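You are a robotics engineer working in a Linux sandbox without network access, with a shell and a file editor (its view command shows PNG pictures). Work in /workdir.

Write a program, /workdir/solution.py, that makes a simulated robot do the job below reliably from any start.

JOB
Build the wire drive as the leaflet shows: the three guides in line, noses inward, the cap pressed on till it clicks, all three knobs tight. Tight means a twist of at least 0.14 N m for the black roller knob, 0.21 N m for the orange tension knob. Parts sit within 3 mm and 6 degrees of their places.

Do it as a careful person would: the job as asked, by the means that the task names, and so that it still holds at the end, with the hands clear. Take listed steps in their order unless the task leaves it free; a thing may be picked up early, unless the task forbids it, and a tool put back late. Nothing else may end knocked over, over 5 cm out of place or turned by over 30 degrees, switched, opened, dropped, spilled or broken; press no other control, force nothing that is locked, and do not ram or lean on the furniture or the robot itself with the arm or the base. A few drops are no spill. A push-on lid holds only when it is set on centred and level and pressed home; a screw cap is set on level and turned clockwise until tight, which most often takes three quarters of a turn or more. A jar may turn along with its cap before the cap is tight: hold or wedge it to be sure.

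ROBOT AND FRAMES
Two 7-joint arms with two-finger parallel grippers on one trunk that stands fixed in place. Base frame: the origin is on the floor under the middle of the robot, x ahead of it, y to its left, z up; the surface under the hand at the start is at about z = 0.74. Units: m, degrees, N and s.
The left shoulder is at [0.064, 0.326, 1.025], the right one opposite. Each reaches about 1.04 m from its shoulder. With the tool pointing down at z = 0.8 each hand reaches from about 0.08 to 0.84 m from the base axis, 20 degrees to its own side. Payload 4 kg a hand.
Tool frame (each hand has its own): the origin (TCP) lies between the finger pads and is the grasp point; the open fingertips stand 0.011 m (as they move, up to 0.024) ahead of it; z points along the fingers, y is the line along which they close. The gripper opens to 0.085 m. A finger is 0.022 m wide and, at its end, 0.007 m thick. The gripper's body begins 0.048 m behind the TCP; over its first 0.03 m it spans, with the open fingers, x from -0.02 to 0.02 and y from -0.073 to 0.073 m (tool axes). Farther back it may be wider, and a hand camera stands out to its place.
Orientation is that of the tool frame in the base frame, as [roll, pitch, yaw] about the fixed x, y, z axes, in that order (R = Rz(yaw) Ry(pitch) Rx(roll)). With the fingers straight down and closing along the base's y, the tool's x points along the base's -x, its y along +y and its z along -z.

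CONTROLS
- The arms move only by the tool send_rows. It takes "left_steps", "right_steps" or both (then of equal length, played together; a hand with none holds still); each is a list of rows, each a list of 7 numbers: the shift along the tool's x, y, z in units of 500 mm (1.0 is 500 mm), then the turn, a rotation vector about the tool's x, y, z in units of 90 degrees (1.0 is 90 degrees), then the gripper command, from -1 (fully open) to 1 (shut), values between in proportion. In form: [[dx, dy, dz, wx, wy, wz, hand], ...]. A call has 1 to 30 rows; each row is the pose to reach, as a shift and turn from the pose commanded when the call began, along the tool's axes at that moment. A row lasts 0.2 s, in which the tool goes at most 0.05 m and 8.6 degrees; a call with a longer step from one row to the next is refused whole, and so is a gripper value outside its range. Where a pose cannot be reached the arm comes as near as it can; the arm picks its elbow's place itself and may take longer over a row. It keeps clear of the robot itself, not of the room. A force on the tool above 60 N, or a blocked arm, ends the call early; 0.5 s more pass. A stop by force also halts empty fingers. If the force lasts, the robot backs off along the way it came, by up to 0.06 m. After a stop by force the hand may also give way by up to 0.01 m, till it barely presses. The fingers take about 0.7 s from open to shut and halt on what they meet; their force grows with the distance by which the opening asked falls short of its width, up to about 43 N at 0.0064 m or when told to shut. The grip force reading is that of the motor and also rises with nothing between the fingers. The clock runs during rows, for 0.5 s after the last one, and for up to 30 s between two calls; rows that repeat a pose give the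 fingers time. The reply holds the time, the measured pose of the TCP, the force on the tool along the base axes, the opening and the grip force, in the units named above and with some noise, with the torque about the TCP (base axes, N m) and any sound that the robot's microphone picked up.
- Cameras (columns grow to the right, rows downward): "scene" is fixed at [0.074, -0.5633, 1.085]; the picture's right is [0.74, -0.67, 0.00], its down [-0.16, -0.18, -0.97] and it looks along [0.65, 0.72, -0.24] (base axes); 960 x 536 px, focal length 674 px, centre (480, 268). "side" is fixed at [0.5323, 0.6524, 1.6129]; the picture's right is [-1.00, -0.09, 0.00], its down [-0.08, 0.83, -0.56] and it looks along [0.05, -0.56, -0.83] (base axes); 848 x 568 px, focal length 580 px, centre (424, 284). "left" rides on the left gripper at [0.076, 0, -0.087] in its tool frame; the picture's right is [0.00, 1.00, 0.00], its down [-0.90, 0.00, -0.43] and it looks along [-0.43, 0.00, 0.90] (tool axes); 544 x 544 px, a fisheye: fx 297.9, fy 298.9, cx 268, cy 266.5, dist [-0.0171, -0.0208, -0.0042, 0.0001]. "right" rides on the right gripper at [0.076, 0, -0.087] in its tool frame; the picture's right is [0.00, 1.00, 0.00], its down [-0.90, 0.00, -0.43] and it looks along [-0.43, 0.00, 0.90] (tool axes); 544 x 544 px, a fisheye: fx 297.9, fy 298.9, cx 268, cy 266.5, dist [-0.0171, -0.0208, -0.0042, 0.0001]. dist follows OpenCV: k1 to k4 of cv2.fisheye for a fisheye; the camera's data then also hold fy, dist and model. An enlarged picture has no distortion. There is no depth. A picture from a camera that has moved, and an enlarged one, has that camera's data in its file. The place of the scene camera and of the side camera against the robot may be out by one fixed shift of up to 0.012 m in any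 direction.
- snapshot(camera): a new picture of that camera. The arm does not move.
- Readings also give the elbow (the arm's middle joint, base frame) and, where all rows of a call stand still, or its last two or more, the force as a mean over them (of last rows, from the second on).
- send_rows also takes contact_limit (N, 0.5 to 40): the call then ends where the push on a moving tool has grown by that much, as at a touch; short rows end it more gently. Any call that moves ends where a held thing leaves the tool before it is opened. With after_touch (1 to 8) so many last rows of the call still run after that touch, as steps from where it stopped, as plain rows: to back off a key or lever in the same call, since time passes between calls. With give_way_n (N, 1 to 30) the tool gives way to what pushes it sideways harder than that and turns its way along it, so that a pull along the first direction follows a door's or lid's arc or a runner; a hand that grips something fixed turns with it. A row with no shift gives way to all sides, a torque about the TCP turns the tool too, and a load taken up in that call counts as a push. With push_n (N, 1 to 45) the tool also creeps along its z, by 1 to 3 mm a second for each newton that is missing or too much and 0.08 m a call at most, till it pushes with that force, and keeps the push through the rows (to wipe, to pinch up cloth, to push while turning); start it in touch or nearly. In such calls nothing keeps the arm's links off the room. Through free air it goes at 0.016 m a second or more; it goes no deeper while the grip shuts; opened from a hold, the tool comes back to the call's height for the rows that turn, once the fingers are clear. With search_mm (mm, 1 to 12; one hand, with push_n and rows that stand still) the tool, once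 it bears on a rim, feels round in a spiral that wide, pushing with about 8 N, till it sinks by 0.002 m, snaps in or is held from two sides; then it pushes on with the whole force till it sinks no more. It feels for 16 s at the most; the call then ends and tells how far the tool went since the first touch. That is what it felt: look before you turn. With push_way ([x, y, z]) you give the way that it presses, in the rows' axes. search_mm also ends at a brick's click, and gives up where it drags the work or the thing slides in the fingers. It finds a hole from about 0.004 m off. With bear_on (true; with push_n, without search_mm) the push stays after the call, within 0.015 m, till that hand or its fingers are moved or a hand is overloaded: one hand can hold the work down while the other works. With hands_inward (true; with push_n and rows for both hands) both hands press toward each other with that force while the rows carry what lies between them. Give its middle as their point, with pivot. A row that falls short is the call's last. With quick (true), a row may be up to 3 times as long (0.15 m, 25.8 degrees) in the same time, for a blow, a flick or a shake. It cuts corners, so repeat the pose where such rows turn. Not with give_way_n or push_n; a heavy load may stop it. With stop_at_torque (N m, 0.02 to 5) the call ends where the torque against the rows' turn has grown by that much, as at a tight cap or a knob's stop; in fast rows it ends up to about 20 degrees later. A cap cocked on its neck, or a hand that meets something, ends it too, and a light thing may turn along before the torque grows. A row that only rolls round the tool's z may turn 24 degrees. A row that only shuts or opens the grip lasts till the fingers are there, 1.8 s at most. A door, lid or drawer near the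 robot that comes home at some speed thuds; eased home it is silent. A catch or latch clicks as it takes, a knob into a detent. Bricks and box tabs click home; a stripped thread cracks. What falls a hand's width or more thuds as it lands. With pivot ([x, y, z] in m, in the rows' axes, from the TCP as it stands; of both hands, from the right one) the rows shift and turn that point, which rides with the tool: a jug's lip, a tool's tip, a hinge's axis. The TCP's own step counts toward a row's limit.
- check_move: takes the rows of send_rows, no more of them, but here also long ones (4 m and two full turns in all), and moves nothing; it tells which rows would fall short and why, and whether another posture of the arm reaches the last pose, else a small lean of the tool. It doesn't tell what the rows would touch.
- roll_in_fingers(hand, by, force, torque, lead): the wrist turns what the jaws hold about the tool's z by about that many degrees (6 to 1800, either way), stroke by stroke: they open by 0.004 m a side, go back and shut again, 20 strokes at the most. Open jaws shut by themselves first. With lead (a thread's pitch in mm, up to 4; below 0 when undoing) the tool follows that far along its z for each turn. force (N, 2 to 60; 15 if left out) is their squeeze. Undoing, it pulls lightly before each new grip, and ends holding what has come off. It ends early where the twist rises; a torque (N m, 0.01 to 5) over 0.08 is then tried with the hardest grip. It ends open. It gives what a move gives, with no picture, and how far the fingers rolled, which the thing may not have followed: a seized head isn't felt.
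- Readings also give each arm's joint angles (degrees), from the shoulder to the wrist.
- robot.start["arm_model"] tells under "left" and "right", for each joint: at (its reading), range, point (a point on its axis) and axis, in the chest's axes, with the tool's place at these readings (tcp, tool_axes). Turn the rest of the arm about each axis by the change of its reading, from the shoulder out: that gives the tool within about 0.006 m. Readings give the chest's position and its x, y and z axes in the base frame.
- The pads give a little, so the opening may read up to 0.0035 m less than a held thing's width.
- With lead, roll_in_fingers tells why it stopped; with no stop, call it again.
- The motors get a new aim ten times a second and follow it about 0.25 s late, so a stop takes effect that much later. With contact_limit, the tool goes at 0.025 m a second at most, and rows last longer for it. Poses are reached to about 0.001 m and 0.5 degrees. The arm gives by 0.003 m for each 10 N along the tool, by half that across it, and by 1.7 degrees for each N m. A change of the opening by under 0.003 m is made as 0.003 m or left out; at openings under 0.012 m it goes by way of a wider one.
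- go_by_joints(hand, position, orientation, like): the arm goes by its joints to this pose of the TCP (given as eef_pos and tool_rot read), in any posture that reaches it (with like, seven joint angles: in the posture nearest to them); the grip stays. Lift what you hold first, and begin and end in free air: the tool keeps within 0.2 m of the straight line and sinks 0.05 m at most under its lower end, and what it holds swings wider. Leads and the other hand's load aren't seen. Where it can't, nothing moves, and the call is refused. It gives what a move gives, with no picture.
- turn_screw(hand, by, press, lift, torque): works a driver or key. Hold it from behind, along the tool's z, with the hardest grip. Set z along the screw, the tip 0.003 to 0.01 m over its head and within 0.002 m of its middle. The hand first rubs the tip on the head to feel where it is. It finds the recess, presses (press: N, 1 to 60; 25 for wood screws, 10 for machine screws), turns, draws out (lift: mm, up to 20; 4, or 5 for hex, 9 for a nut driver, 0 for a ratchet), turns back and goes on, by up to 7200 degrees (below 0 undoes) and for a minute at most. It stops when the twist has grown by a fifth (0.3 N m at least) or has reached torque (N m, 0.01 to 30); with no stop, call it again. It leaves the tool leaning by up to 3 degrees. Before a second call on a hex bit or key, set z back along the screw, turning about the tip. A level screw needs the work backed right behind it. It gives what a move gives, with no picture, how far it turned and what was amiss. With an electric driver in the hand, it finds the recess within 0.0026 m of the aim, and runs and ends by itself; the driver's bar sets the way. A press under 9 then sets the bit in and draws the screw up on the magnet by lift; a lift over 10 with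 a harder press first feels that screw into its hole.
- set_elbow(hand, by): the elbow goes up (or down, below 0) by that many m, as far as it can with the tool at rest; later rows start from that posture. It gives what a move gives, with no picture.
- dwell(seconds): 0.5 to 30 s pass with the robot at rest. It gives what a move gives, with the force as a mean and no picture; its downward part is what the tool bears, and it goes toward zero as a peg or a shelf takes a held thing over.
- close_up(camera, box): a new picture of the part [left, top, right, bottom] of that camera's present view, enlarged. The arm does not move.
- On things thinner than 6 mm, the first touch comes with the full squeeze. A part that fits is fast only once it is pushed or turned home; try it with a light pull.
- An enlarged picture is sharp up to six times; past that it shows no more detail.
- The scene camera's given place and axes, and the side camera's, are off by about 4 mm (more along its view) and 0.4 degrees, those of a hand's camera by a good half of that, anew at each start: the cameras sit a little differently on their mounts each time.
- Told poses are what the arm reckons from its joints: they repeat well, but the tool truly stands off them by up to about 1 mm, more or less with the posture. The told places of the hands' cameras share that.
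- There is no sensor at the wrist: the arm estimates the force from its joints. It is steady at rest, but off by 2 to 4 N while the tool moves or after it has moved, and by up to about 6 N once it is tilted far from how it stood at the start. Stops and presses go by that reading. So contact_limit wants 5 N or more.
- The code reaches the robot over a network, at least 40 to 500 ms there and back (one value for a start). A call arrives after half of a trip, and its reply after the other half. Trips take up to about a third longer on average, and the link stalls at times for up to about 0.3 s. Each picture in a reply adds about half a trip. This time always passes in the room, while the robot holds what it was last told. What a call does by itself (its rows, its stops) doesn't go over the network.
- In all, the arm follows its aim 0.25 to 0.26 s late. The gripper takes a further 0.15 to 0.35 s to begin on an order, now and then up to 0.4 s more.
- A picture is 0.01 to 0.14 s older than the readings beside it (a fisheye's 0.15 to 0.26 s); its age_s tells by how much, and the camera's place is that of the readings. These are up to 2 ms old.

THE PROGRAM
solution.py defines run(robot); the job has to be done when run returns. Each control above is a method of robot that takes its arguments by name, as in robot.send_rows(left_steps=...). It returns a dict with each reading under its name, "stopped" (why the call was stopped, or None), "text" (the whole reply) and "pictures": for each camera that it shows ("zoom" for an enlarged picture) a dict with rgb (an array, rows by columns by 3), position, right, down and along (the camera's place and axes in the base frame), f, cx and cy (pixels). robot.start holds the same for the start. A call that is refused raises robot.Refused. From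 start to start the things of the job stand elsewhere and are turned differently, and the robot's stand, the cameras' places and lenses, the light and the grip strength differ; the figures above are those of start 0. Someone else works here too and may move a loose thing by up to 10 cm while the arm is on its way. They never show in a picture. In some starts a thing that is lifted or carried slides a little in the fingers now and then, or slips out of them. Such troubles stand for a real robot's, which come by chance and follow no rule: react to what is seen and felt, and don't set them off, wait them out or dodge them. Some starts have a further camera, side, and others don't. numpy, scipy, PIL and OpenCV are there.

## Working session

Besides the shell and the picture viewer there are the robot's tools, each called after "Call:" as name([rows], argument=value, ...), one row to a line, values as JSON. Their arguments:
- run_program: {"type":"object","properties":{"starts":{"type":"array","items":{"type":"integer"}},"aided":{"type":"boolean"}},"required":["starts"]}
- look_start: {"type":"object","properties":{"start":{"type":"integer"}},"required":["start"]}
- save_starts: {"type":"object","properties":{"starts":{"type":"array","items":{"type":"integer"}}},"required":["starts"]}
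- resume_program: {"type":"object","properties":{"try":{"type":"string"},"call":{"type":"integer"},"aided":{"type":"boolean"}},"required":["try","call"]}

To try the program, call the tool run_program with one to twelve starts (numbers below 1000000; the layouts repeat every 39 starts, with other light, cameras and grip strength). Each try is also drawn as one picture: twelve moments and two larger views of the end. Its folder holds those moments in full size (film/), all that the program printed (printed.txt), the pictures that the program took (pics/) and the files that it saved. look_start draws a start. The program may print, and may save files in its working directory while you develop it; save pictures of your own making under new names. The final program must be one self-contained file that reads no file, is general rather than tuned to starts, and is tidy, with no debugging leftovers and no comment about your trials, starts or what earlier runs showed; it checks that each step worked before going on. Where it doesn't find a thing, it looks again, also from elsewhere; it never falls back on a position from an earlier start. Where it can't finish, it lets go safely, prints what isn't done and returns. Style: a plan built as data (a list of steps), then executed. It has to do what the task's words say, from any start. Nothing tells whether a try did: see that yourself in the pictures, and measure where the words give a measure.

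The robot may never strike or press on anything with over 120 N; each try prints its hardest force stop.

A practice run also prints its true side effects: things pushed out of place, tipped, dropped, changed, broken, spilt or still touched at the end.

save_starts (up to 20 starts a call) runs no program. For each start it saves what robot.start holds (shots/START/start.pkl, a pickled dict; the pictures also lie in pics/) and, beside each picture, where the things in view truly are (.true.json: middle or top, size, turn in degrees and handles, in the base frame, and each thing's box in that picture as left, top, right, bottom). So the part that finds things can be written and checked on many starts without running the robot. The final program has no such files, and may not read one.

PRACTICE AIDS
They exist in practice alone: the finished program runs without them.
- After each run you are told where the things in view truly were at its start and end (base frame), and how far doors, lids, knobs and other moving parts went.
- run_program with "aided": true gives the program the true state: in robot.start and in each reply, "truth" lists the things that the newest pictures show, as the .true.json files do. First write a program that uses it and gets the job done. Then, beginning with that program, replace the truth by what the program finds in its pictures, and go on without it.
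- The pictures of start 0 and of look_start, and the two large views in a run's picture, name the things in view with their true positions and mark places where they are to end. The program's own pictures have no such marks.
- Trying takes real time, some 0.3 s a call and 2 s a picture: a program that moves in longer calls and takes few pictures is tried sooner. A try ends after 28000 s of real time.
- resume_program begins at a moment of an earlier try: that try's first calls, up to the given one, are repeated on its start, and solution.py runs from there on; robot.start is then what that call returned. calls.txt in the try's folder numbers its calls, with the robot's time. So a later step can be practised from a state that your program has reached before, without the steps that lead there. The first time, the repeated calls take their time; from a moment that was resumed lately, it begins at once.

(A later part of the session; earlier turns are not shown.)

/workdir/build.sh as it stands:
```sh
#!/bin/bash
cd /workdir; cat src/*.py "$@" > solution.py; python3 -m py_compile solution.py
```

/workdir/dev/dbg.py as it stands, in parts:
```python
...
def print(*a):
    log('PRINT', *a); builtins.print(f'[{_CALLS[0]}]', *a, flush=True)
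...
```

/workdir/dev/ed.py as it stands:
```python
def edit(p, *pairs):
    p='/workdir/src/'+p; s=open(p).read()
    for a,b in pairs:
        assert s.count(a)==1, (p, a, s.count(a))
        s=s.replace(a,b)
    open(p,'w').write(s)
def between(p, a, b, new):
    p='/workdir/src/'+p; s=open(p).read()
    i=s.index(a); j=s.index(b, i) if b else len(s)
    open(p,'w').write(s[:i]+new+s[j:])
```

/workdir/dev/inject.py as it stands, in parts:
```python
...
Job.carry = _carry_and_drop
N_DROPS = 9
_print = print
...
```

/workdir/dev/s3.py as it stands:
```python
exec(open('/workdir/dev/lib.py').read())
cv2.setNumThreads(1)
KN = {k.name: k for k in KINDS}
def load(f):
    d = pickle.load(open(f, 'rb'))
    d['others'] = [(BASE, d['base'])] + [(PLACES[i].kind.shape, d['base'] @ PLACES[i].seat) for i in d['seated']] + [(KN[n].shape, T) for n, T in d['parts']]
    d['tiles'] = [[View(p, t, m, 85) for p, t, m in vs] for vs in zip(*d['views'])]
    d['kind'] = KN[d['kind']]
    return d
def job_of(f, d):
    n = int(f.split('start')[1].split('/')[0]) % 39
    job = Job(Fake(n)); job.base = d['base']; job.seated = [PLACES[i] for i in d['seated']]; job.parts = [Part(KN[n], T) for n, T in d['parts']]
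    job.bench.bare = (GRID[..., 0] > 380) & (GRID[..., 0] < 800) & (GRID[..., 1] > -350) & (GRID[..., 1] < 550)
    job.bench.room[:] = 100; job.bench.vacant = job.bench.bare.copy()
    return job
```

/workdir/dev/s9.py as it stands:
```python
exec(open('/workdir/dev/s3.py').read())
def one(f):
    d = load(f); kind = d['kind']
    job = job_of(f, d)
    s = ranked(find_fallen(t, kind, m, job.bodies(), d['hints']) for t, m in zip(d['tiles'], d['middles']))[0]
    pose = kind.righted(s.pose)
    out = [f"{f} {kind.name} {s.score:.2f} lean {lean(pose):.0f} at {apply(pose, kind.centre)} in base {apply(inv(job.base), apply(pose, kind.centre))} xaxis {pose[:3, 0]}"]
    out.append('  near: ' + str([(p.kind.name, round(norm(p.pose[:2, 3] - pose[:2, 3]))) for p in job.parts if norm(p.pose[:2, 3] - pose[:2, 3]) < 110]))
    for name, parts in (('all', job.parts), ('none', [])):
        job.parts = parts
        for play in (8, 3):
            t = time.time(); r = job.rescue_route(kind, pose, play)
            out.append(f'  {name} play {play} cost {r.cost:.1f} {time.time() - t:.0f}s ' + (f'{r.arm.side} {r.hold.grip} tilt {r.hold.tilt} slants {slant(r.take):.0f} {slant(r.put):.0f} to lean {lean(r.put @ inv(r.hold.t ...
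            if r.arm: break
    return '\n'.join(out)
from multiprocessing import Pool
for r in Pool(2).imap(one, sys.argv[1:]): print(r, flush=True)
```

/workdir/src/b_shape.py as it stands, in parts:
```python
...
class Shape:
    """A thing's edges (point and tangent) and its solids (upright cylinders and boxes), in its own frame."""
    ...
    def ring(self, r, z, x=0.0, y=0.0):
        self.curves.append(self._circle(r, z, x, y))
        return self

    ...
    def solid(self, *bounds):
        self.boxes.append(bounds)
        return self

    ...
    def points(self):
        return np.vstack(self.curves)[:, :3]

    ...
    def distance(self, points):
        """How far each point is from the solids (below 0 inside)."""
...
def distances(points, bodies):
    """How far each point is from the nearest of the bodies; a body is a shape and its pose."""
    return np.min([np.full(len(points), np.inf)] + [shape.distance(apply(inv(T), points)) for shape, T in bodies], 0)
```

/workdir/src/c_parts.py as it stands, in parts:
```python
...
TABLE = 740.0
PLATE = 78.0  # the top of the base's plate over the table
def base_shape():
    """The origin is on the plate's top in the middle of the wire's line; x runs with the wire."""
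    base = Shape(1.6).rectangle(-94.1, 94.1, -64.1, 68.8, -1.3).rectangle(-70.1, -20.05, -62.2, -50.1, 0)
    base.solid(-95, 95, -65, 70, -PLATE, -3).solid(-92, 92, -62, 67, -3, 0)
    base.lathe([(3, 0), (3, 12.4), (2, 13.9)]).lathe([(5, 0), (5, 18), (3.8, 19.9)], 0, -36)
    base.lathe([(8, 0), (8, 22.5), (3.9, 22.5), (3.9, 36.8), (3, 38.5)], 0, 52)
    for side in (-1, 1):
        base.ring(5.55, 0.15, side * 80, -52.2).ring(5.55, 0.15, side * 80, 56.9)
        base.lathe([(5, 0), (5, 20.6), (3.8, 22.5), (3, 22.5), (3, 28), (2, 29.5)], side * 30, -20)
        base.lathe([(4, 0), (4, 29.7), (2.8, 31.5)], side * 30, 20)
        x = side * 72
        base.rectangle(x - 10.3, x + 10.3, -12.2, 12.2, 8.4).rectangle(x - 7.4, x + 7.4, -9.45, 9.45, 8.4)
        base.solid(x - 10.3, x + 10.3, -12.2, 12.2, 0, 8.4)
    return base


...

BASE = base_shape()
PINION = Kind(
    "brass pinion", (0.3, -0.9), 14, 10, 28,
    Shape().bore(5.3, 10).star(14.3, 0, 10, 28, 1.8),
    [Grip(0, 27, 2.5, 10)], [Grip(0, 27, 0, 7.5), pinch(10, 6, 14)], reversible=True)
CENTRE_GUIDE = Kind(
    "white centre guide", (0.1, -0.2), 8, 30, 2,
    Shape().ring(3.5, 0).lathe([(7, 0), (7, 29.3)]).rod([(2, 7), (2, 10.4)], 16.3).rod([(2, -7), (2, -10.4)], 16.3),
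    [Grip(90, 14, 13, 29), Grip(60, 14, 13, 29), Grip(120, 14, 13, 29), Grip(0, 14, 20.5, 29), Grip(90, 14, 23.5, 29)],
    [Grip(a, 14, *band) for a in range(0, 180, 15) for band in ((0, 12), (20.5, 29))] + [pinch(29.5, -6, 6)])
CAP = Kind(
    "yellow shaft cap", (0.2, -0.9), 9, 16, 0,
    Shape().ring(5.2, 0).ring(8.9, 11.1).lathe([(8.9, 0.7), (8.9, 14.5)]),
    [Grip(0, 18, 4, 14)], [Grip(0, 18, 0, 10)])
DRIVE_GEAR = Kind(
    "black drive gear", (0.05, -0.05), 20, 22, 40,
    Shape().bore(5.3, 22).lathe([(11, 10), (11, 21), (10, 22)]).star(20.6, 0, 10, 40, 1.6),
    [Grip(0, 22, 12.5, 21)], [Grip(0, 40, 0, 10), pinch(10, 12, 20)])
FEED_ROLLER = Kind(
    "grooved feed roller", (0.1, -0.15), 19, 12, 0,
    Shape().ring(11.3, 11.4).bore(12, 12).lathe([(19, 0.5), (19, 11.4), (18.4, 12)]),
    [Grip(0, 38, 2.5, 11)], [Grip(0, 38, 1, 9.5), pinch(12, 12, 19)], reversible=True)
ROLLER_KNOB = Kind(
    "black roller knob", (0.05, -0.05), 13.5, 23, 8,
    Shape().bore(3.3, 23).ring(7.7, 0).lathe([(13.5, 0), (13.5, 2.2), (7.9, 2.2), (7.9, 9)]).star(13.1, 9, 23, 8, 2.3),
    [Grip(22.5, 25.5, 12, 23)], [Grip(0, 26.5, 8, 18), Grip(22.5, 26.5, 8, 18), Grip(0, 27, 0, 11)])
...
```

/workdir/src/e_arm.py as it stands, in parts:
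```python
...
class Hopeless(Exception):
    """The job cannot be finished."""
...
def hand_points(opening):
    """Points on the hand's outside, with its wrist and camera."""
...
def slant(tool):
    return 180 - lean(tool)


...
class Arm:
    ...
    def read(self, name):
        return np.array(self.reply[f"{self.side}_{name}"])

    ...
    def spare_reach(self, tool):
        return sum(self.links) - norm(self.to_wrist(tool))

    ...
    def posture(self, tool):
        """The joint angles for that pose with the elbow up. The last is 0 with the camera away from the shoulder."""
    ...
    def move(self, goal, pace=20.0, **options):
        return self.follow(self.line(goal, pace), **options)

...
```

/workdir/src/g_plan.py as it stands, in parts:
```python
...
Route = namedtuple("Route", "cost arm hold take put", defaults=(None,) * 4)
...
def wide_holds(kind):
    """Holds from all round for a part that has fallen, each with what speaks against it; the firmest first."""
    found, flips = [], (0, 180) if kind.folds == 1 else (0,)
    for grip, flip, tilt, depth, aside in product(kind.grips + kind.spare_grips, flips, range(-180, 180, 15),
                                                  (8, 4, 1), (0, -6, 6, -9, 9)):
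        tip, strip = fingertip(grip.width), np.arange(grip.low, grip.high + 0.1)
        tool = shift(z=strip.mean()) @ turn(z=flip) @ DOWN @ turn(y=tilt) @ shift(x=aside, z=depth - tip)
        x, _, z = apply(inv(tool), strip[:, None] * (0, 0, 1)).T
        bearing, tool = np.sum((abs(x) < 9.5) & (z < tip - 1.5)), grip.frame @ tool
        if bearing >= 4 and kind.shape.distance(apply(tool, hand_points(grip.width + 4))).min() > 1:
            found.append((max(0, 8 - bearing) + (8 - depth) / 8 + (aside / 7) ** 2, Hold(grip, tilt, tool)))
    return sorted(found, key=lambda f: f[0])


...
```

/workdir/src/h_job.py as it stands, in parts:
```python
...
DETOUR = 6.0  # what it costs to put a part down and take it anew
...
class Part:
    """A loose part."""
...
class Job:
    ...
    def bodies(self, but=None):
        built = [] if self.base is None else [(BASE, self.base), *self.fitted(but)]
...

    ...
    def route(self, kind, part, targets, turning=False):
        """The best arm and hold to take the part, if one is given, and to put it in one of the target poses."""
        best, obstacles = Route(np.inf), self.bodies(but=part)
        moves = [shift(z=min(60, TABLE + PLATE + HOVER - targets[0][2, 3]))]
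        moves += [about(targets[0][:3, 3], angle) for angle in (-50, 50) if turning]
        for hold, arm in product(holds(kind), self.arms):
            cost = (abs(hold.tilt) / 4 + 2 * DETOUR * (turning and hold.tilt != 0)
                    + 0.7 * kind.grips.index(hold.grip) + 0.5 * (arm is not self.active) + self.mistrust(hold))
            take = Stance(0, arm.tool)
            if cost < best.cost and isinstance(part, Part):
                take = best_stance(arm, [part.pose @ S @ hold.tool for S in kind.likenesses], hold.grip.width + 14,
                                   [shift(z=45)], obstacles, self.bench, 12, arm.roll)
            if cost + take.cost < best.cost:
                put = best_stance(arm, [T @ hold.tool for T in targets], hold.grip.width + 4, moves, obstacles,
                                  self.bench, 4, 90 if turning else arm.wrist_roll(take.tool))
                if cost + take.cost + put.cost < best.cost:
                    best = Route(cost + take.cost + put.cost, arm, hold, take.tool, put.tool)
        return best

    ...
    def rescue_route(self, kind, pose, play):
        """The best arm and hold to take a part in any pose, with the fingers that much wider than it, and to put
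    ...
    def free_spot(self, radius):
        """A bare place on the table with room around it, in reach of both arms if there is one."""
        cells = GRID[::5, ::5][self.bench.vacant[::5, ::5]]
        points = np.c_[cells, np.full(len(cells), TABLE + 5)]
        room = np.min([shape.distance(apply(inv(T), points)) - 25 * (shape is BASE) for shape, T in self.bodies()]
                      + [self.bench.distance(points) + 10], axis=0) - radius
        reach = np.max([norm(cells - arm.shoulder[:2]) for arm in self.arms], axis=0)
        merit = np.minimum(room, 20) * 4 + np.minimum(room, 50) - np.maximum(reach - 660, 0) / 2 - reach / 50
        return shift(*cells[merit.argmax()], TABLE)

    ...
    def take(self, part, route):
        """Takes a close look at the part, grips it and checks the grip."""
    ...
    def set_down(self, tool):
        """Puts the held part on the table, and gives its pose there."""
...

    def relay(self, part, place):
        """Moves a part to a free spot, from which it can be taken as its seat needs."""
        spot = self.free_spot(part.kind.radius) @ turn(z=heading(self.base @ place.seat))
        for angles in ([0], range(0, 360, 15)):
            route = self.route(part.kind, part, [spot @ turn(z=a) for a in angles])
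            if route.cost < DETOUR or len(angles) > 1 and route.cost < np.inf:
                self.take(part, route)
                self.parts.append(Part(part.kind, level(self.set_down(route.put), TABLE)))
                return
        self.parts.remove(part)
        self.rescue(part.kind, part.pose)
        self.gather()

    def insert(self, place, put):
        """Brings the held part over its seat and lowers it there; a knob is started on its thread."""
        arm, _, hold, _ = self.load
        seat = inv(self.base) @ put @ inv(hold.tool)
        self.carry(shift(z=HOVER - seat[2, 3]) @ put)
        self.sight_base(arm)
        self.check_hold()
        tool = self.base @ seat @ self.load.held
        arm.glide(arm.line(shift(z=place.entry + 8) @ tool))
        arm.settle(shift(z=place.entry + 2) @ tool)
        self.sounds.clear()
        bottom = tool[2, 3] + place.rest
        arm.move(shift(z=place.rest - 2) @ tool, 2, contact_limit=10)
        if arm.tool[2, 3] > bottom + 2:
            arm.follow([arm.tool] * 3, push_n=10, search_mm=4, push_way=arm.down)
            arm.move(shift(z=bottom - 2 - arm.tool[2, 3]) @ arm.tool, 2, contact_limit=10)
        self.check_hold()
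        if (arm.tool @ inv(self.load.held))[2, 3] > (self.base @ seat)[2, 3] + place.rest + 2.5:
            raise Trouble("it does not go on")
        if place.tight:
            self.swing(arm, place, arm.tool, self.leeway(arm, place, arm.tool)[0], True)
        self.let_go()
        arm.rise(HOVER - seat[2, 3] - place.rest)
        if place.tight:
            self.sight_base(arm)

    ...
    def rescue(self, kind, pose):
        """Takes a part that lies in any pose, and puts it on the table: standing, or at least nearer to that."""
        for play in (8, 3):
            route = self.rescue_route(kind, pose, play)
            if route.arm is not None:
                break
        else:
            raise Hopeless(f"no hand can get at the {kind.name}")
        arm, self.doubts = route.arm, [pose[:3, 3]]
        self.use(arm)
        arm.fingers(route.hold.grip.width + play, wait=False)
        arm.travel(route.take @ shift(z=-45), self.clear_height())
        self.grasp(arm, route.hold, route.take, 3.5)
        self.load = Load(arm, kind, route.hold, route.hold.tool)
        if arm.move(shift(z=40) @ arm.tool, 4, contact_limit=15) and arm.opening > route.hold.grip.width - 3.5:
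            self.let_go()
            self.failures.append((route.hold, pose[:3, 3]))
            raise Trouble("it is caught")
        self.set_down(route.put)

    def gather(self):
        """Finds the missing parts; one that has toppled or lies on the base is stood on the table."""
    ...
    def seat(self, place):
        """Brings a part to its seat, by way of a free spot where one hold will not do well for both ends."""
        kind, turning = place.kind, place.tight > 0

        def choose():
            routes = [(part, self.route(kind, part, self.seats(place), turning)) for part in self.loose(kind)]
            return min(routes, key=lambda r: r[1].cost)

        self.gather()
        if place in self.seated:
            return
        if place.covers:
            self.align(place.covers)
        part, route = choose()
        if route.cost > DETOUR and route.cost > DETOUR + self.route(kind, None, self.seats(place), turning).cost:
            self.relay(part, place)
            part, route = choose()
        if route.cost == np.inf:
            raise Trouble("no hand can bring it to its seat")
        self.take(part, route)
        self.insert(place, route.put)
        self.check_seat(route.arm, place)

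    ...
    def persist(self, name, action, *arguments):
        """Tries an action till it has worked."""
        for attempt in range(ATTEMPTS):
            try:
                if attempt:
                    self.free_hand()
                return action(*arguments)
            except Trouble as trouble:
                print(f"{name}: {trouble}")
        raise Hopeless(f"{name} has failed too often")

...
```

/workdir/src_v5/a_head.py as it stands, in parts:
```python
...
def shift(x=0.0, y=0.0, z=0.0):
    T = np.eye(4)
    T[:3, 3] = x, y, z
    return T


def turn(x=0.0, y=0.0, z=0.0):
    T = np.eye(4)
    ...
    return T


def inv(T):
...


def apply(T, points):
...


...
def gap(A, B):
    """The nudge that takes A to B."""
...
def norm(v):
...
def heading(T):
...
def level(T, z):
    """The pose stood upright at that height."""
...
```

View /tmp/a.png

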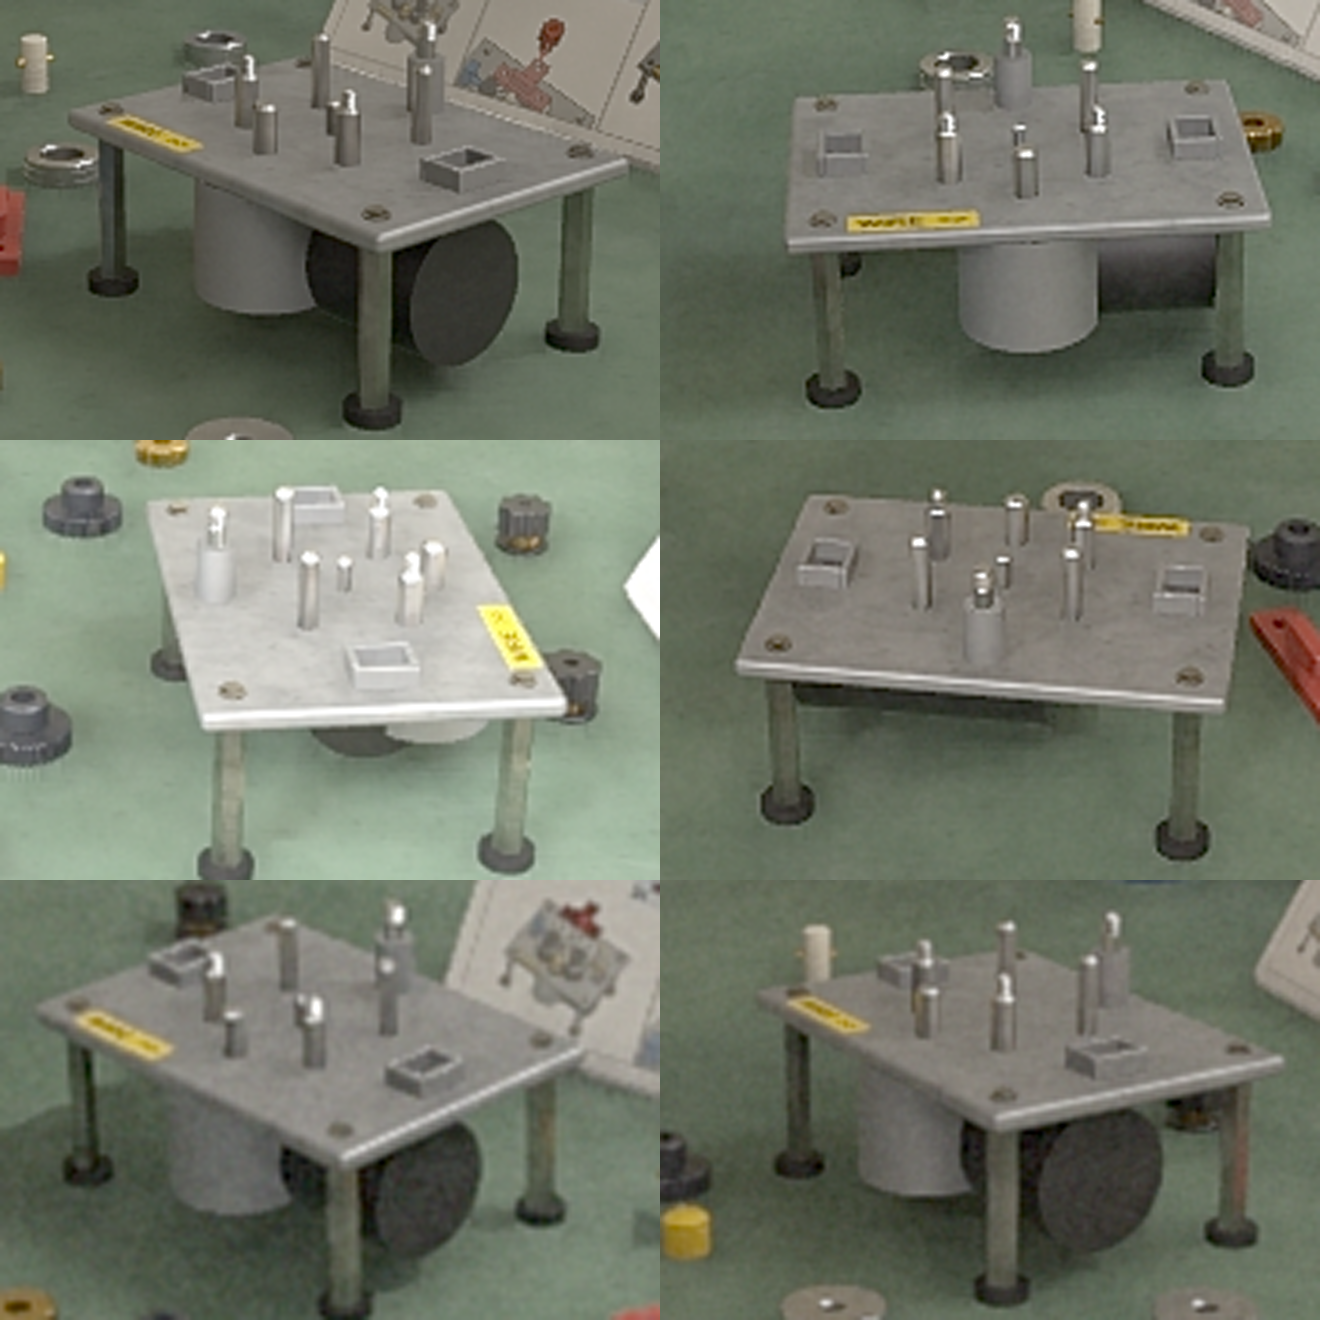

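```bash
cd /workdir; cp -r src src_v6; cat > /tmp/e.py <<'EOF'
exec(open('/workdir/dev/ed.py').read())
edit('c_parts.py',
("""    base.solid(-95, 95, -65, 70, -PLATE, -3).solid(-92, 92, -62, 67, -3, 0)
""", """    base.solid(-75, 75, -45, 50, -PLATE, -50).solid(-95, 95, -65, 70, -50, -3).solid(-92, 92, -62, 67, -3, 0)
"""),
("""        base.ring(5.55, 0.15, side * 80, -52.2).ring(5.55, 0.15, side * 80, 56.9)
""", """        for y in (-52.2, 56.9):
            base.ring(5.55, 0.15, side * 80, y).solid(side * 80 - 10, side * 80 + 10, y - 10, y + 10, -PLATE, -50)
"""),
("""BASE = base_shape()
""", """BASE = base_shape()
UNDER_PLATE = Shape().solid(-95, 95, -65, 70, -PLATE, -3)  # from here nothing can be lifted straight up
"""))
edit('h_job.py',
("""        best, obstacles = Route(np.inf), self.bodies(but=part)
""", """        best, obstacles = Route(np.inf), [*self.bodies(but=part), (UNDER_PLATE, self.base)]
"""),
("""        room = np.min([shape.distance(apply(inv(T), points)) - 25 * (shape is BASE) for shape, T in self.bodies()]
                      + [self.bench.distance(points) + 10], axis=0) - radius
""", """        room = np.min([distances(points, self.bodies()), distances(points, [(UNDER_PLATE, self.base)]) - 25,
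                       self.bench.distance(points) + 10], axis=0) - radius
"""),
("""        if arm.move(shift(z=40) @ arm.tool, 4, contact_limit=15) and arm.opening > route.hold.grip.width - 3.5:
""", """        out = shift(z=40) @ arm.tool if pose[2, 3] > TABLE + PLATE / 2 else arm.tool @ shift(z=-45)
        if arm.move(out, 4, contact_limit=15) and arm.opening > route.hold.grip.width - 3.5:
"""))
EOF
python3 /tmp/e.py; OMP_NUM_THREADS=1 python3 dev/s9.py runs/021_start92/ex_0169.pkl runs/021_start94/ex_0860.pkl
```

```text
runs/021_start92/ex_0169.pkl brass pinion 0.59 lean 1 at [493.54 158.92 745.12] in base [-59.09 -76.53 -72.72] xaxis [ 0.51 -0.86  0.01]
  near: [('yellow shaft cap', 68), ('black drive gear', 46)]
  all play 8 cost inf 4s 
  all play 3 cost inf 3s 
  none play 8 cost inf 3s 
  none play 3 cost inf 2s 
runs/021_start94/ex_0860.pkl blue inlet guide 0.69 lean 90 at [472.67  48.27 748.79] in base [-29.3  109.46 -69.1 ] xaxis [ 0.   -0.01  1.  ]
  near: []
  all play 8 cost 32.5 2s left Grip(heading=0, width=32, low=-6, high=6, x=0.0, y=0.0, axial=True) tilt -30 slants 60 30 to lean 90
  none play 8 cost 32.5 1s left Grip(heading=0, width=32, low=-6, high=6, x=0.0, y=0.0, axial=True) tilt -30 slants 60 30 to lean 90
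```

```bash
cd /workdir; sed -i 's/(8, 4, 1), (0, -6, 6, -9, 9)):/(8, 5, 3, 1), (0, -6, 6, -9, 9)):/' src/g_plan.py;  OMP_NUM_THREADS=1 python3 dev/s9.py runs/021_start92/ex_0169.pkl runs/021_start94/ex_0860.pkl
```

```text
runs/021_start92/ex_0169.pkl brass pinion 0.59 lean 1 at [493.54 158.92 745.12] in base [-59.09 -76.53 -72.72] xaxis [ 0.51 -0.86  0.01]
  near: [('yellow shaft cap', 68), ('black drive gear', 46)]
  all play 8 cost inf 5s 
  all play 3 cost inf 5s 
  none play 8 cost inf 4s 
  none play 3 cost inf 3s 
runs/021_start94/ex_0860.pkl blue inlet guide 0.69 lean 90 at [472.67  48.27 748.79] in base [-29.3  109.46 -69.1 ] xaxis [ 0.   -0.01  1.  ]
  near: []
  all play 8 cost 32.5 3s left Grip(heading=0, width=32, low=-6, high=6, x=0.0, y=0.0, axial=True) tilt -30 slants 60 30 to lean 90
  none play 8 cost 32.5 2s left Grip(heading=0, width=32, low=-6, high=6, x=0.0, y=0.0, axial=True) tilt -30 slants 60 30 to lean 90
```

```bash
cd /workdir; cat > /tmp/p.py <<'EOF'
exec(open('/workdir/dev/s3.py').read())
f = 'runs/021_start92/ex_0169.pkl'
d = load(f); kind = d['kind']; job = job_of(f, d)
pose = shift(493.5, 158.9, 740)
print('base', heading(job.base), job.base[:3, 3])
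seen = set()
for cost, hold in wide_holds(kind):
    if hold.grip.axial: continue
    pts = hand_points(hold.grip.width + 3)
    tools = [pose @ S @ hold.tool for S in kind.likenesses]
    z = apply(tools[0], pts)[:, 2].min() - TABLE
    if z < 2 or slant(tools[0]) > 63: continue
    rooms = [distances(apply(T, pts), [(BASE, job.base)]).min() for T in tools]
    k = int(np.argmax(rooms))
    print(round(cost, 1), hold.grip.low, hold.tilt, 'z', round(z, 1), 'room', round(rooms[k], 1), sum(np.array(rooms) > 0.2), [(a.posture(tools[k]).round(), round(a.spare_reach(tools[k]))) for a in job.arms] if rooms[k] > 0 else '')
EOF
python3 /tmp/p.py | awk '$7>-3' | head -30
```

```text
4.4 2.5 0 z 3.2 room -2.0 0 
4.4 2.5 0 z 3.2 room -2.0 0 
5.3 2.5 -45 z 2.6 room 0.4 1 [(array([-46.,  49.,   0., 133., 123.,  46.,   2.]), 426), (array([ 64.,  55.,   0.,  98., -98.,  34.,  39.]), 247)]
5.3 2.5 -30 z 2.6 room -2.4 0 
5.3 2.5 0 z 3.2 room 1.0 1 [(array([-22.,  42.,   0., 104.,   0.,  34.,  22.]), 274), (array([ 49.,  62.,   0.,  57.,   0.,  62., -49.]), 86)]
5.3 2.5 0 z 3.2 room 1.0 1 [(array([ -22.,   42.,    0.,  104.,    0.,   34., -158.]), 274), (array([ 49.,  62.,   0.,  57.,   0.,  62., 131.]), 86)]
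5.3 2.5 30 z 2.6 room -2.4 0 
5.3 2.5 45 z 2.6 room 0.4 1 [(array([ -46.,   49.,    0.,  133.,  123.,   46., -178.]), 426), (array([  64.,   55.,    0.,   98.,  -98.,   34., -141.]), 247)]
5.3 2.5 60 z 2.9 room 2.5 3 [(array([ -56.,   62.,    0.,  134.,  119.,   67., -163.]), 433), (array([  70.,   62.,    0.,  103., -114.,   53., -164.]), 268)]
```

```bash
cd /workdir; cat > /tmp/p.py <<'EOF'
exec(open('/workdir/dev/s3.py').read())
f = 'runs/021_start92/ex_0169.pkl'
d = load(f); job = job_of(f, d); job.parts = []
def one(seed):
    rng = np.random.default_rng(seed)
    job.base = shift(rng.uniform(520, 660), rng.uniform(-20, 150), 818) @ turn(z=rng.uniform(0, 360))
    kind = [PINION, CAP, DRIVE_GEAR, FEED_ROLLER, ROLLER_KNOB, CENTRE_GUIDE][seed % 6]
    out = rng.uniform(-5, 25)
    p = (rng.uniform(-50, 50), rng.choice([-65 - out, 70 + out])) if rng.random() < 0.6 else (rng.choice([-95 - out, 95 + out]), rng.uniform(-25, 25))
    c = apply(job.base, (*p, 0))
    pose = shift(c[0], c[1], 740)
    if kind in (CENTRE_GUIDE, CAP, ROLLER_KNOB): pose = shift(c[0], c[1], 740 + kind.shape.points[:, 1].max()) @ turn(z=rng.uniform(0, 360)) @ turn(x=90) @ shift(*-kind.centre)
    res = []
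    for solid in (False, True):
        job.bodies = lambda but=None: [(BASE, job.base)] + ([(UNDER_PLATE, job.base)] if solid else [])
        res.append(any(job.rescue_route(kind, pose, play).arm is not None for play in (3,)))
    return kind.name, round(out), res
from multiprocessing import Pool
for r in Pool(2).imap(one, range(36)): print(r, flush=True)
EOF
OMP_NUM_THREADS=1 timeout 570 python3 /tmp/p.py
```

```text
('brass pinion', -5, [False, False])
('yellow shaft cap', 23, [False, False])
('black drive gear', -2, [False, False])
('grooved feed roller', 12, [True, True])
('black roller knob', -3, [True, False])
('white centre guide', 4, [True, True])
('brass pinion', 6, [False, False])
('yellow shaft cap', 2, [False, False])
('black drive gear', 19, [True, True])
('grooved feed roller', 18, [True, True])
('black roller knob', -1, [True, False])
('white centre guide', -4, [False, False])
('brass pinion', 0, [False, False])
('yellow shaft cap', 3, [False, False])
('black drive gear', 21, [True, True])
('grooved feed roller', -4, [False, False])
('black roller knob', 5, [True, True])
('white centre guide', 6, [False, False])
('brass pinion', -3, [False, False])
('yellow shaft cap', -3, [False, False])
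('black drive gear', 11, [True, True])
('grooved feed roller', -2, [False, False])
('black roller knob', 15, [False, False])
('white centre guide', -2, [False, False])
('brass pinion', 10, [True, False])
('yellow shaft cap', 6, [False, False])
('black drive gear', 16, [True, True])
('grooved feed roller', 5, [False, False])
('black roller knob', -4, [False, False])
('white centre guide', 3, [False, False])
('brass pinion', 13, [True, False])
('yellow shaft cap', 9, [False, False])
('black drive gear', 5, [True, False])
('grooved feed roller', 3, [True, False])
('black roller knob', 15, [False, False])
('white centre guide', 23, [True, True])
```

```bash
cd /workdir; cat > /tmp/e.py <<'EOF'
exec(open('/workdir/dev/ed.py').read())
between('h_job.py', "    def relay(self", "    def insert(self", '''    def relay(self, part, angle):
        """Moves a part to a free spot, with that heading if it can; tells whether a hand could do so."""
        spot = self.free_spot(part.kind.radius) @ turn(z=angle)
        for angles, limit in (([0], DETOUR), (range(0, 360, 15), np.inf)):
            route = self.route(part.kind, part, [spot @ turn(z=a) for a in angles])
            if route.cost < limit:
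                self.take(part, route)
                self.parts.append(Part(part.kind, level(self.set_down(route.put), TABLE)))
                return True
        return False

    def make_room(self, blocked):
        """Moves a neighbour away from a part that no hand can get at; tells whether it could."""
        near = sorted(self.parts, key=lambda part: norm(gap(part.pose, blocked.pose)[:2]))
        self.parts.append(blocked)
        try:
            return any(self.relay(part, 0) for part in near if norm(gap(part.pose, blocked.pose)[:2]) < 90)
        finally:
            self.parts.remove(blocked)

''')
edit('h_job.py',
("""        else:
            raise Hopeless(f"no hand can get at the {kind.name}")
        arm, self.doubts = route.arm, [pose[:3, 3]]
""", """        else:
            if not self.make_room(Part(kind, pose)):
                raise Hopeless(f"no hand can get at the {kind.name}")
            self.doubts = [pose[:3, 3]]
            return
        arm, self.doubts = route.arm, [pose[:3, 3]]
"""),
("""            self.relay(part, place)
            part, route = choose()
""", """            if not self.relay(part, heading(self.base @ place.seat)):
                self.parts.remove(part)
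                self.rescue(kind, part.pose)
                self.gather()
            part, route = choose()
"""),
("""            except Trouble as trouble:
                print(f"{name}: {trouble}")
""", """            except (Trouble, ValueError, cv2.error) as trouble:  # the latter two come of a fit that has run wild
                print(f"{name}: {trouble}")
"""))
EOF
python3 /tmp/e.py; cat dev/t5.py; cat dev/judge.py
```

```text
exec(open('/workdir/dev/lib.py').read())
for n in map(int, sys.argv[1:]):
    job = Job(Fake(n)); job.bench.room += 100
    job.base = true_pose(TRUTH[n][0])
    job.parts = [Part(next(k for k in KINDS if k.name == t['name']), true_pose(t)) for t in TRUTH[n][1:] if any(k.name == t['name'] for k in KINDS)]
    out = []
    for action, place in PLAN:
        kind = place.kind; turning = place.tight > 0
        if action != 'seat':
            k = replace(kind, grips=[Grip(0, 0, 16, 16)]) if action == 'press' else kind
            r = job.route(k, place, job.seats(place), turning)
            if r.cost > 5: out.append(f'{action} {r.cost:.1f} {r.hold and (r.hold.tilt, r.hold.grip.low)} {job.leeway(r.arm, place, r.put) if turning and r.arm else ""}')
            continue
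        routes = [(p, job.route(kind, p, job.seats(place), turning)) for p in job.loose(kind)]
        part, r = min(routes, key=lambda r: r[1].cost)
        if r.cost > 7:
            put = job.route(kind, None, job.seats(place), turning)
            bodies = job.bodies(but=part)
            tk = min((abs(h.tilt) / 4 + best_stance(a, [part.pose @ S @ h.tool for S in kind.likenesses], h.grip.width + 14, [shift(z=45)], bodies, job.bench, 12).cost, h.tilt) for h in holds(kind) for a in job.arms)
            if put.cost > 5 or tk[0] > 6: out.append(f'{kind.name[-12:]} {part.pose[:2,3].round()} route {r.cost:.1f} put {put.cost:.1f}/{put.hold and put.hold.tilt} take {tk[0]:.1f}/{tk[1]}')
        job.parts.remove(part); job.seated.append(place)
    print(n, len(TRUTH[n]), out, flush=True)
"""Prints the notable log lines of a run."""
import sys,glob,re
for d in sorted(glob.glob(f'/workdir/runs/{sys.argv[1]}_start*'), key=lambda d:int(d.split('start')[1])):
    L=open(d+'/log.txt').read().split('\n')
    print('==',d.split('_')[-1], L[-2][:60])
    for l in L:
        if re.search(sys.argv[2] if len(sys.argv)>2 else 'PRINT|LOST|RESCUE',l) and 'is built' not in l: print('  ',l[:170])
```

```bash
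cd /workdir; ls shots | tr '\n' ' '; (OMP_NUM_THREADS=1 python3 dev/t5.py 0 1 2 3 4 5 6 7 8 9 > /tmp/t5a.txt &  OMP_NUM_THREADS=1 python3 dev/t5.py 10 11 12 13 14 15 16 17 18 19 > /tmp/t5b.txt; wait); cat /tmp/t5a.txt /tmp/t5b.txt
```

```text
0 1 10 11 12 13 14 15 16 17 18 19 2 3 4 5 6 7 8 9 0 16 [' feed roller [893. 295.] route 10.5 put 1.7/0 take 6.8/20', 'tension knob [ 521. -233.] route 16.7 put 16.7/10 take 0.1/0', 'screw 16.7 (10, 18) [-55, 80]']
1 16 []
2 16 []
3 16 []
4 16 []
5 16 []
6 16 []
7 16 []
8 16 []
9 16 []
10 16 []
11 16 []
12 16 []
13 16 ['ssure roller [ 788. -160.] route 7.9 put 0.5/0 take 6.6/5']
14 16 []
15 16 []
16 16 []
17 16 []
18 16 []
19 16 []
```

```bash
cd /workdir; sed -i 's/^N_DROPS = 9/N_DROPS = 4/' dev/inject.py; ./build.sh dev/dbg.py dev/inject.py
```

```text
(no output)
```

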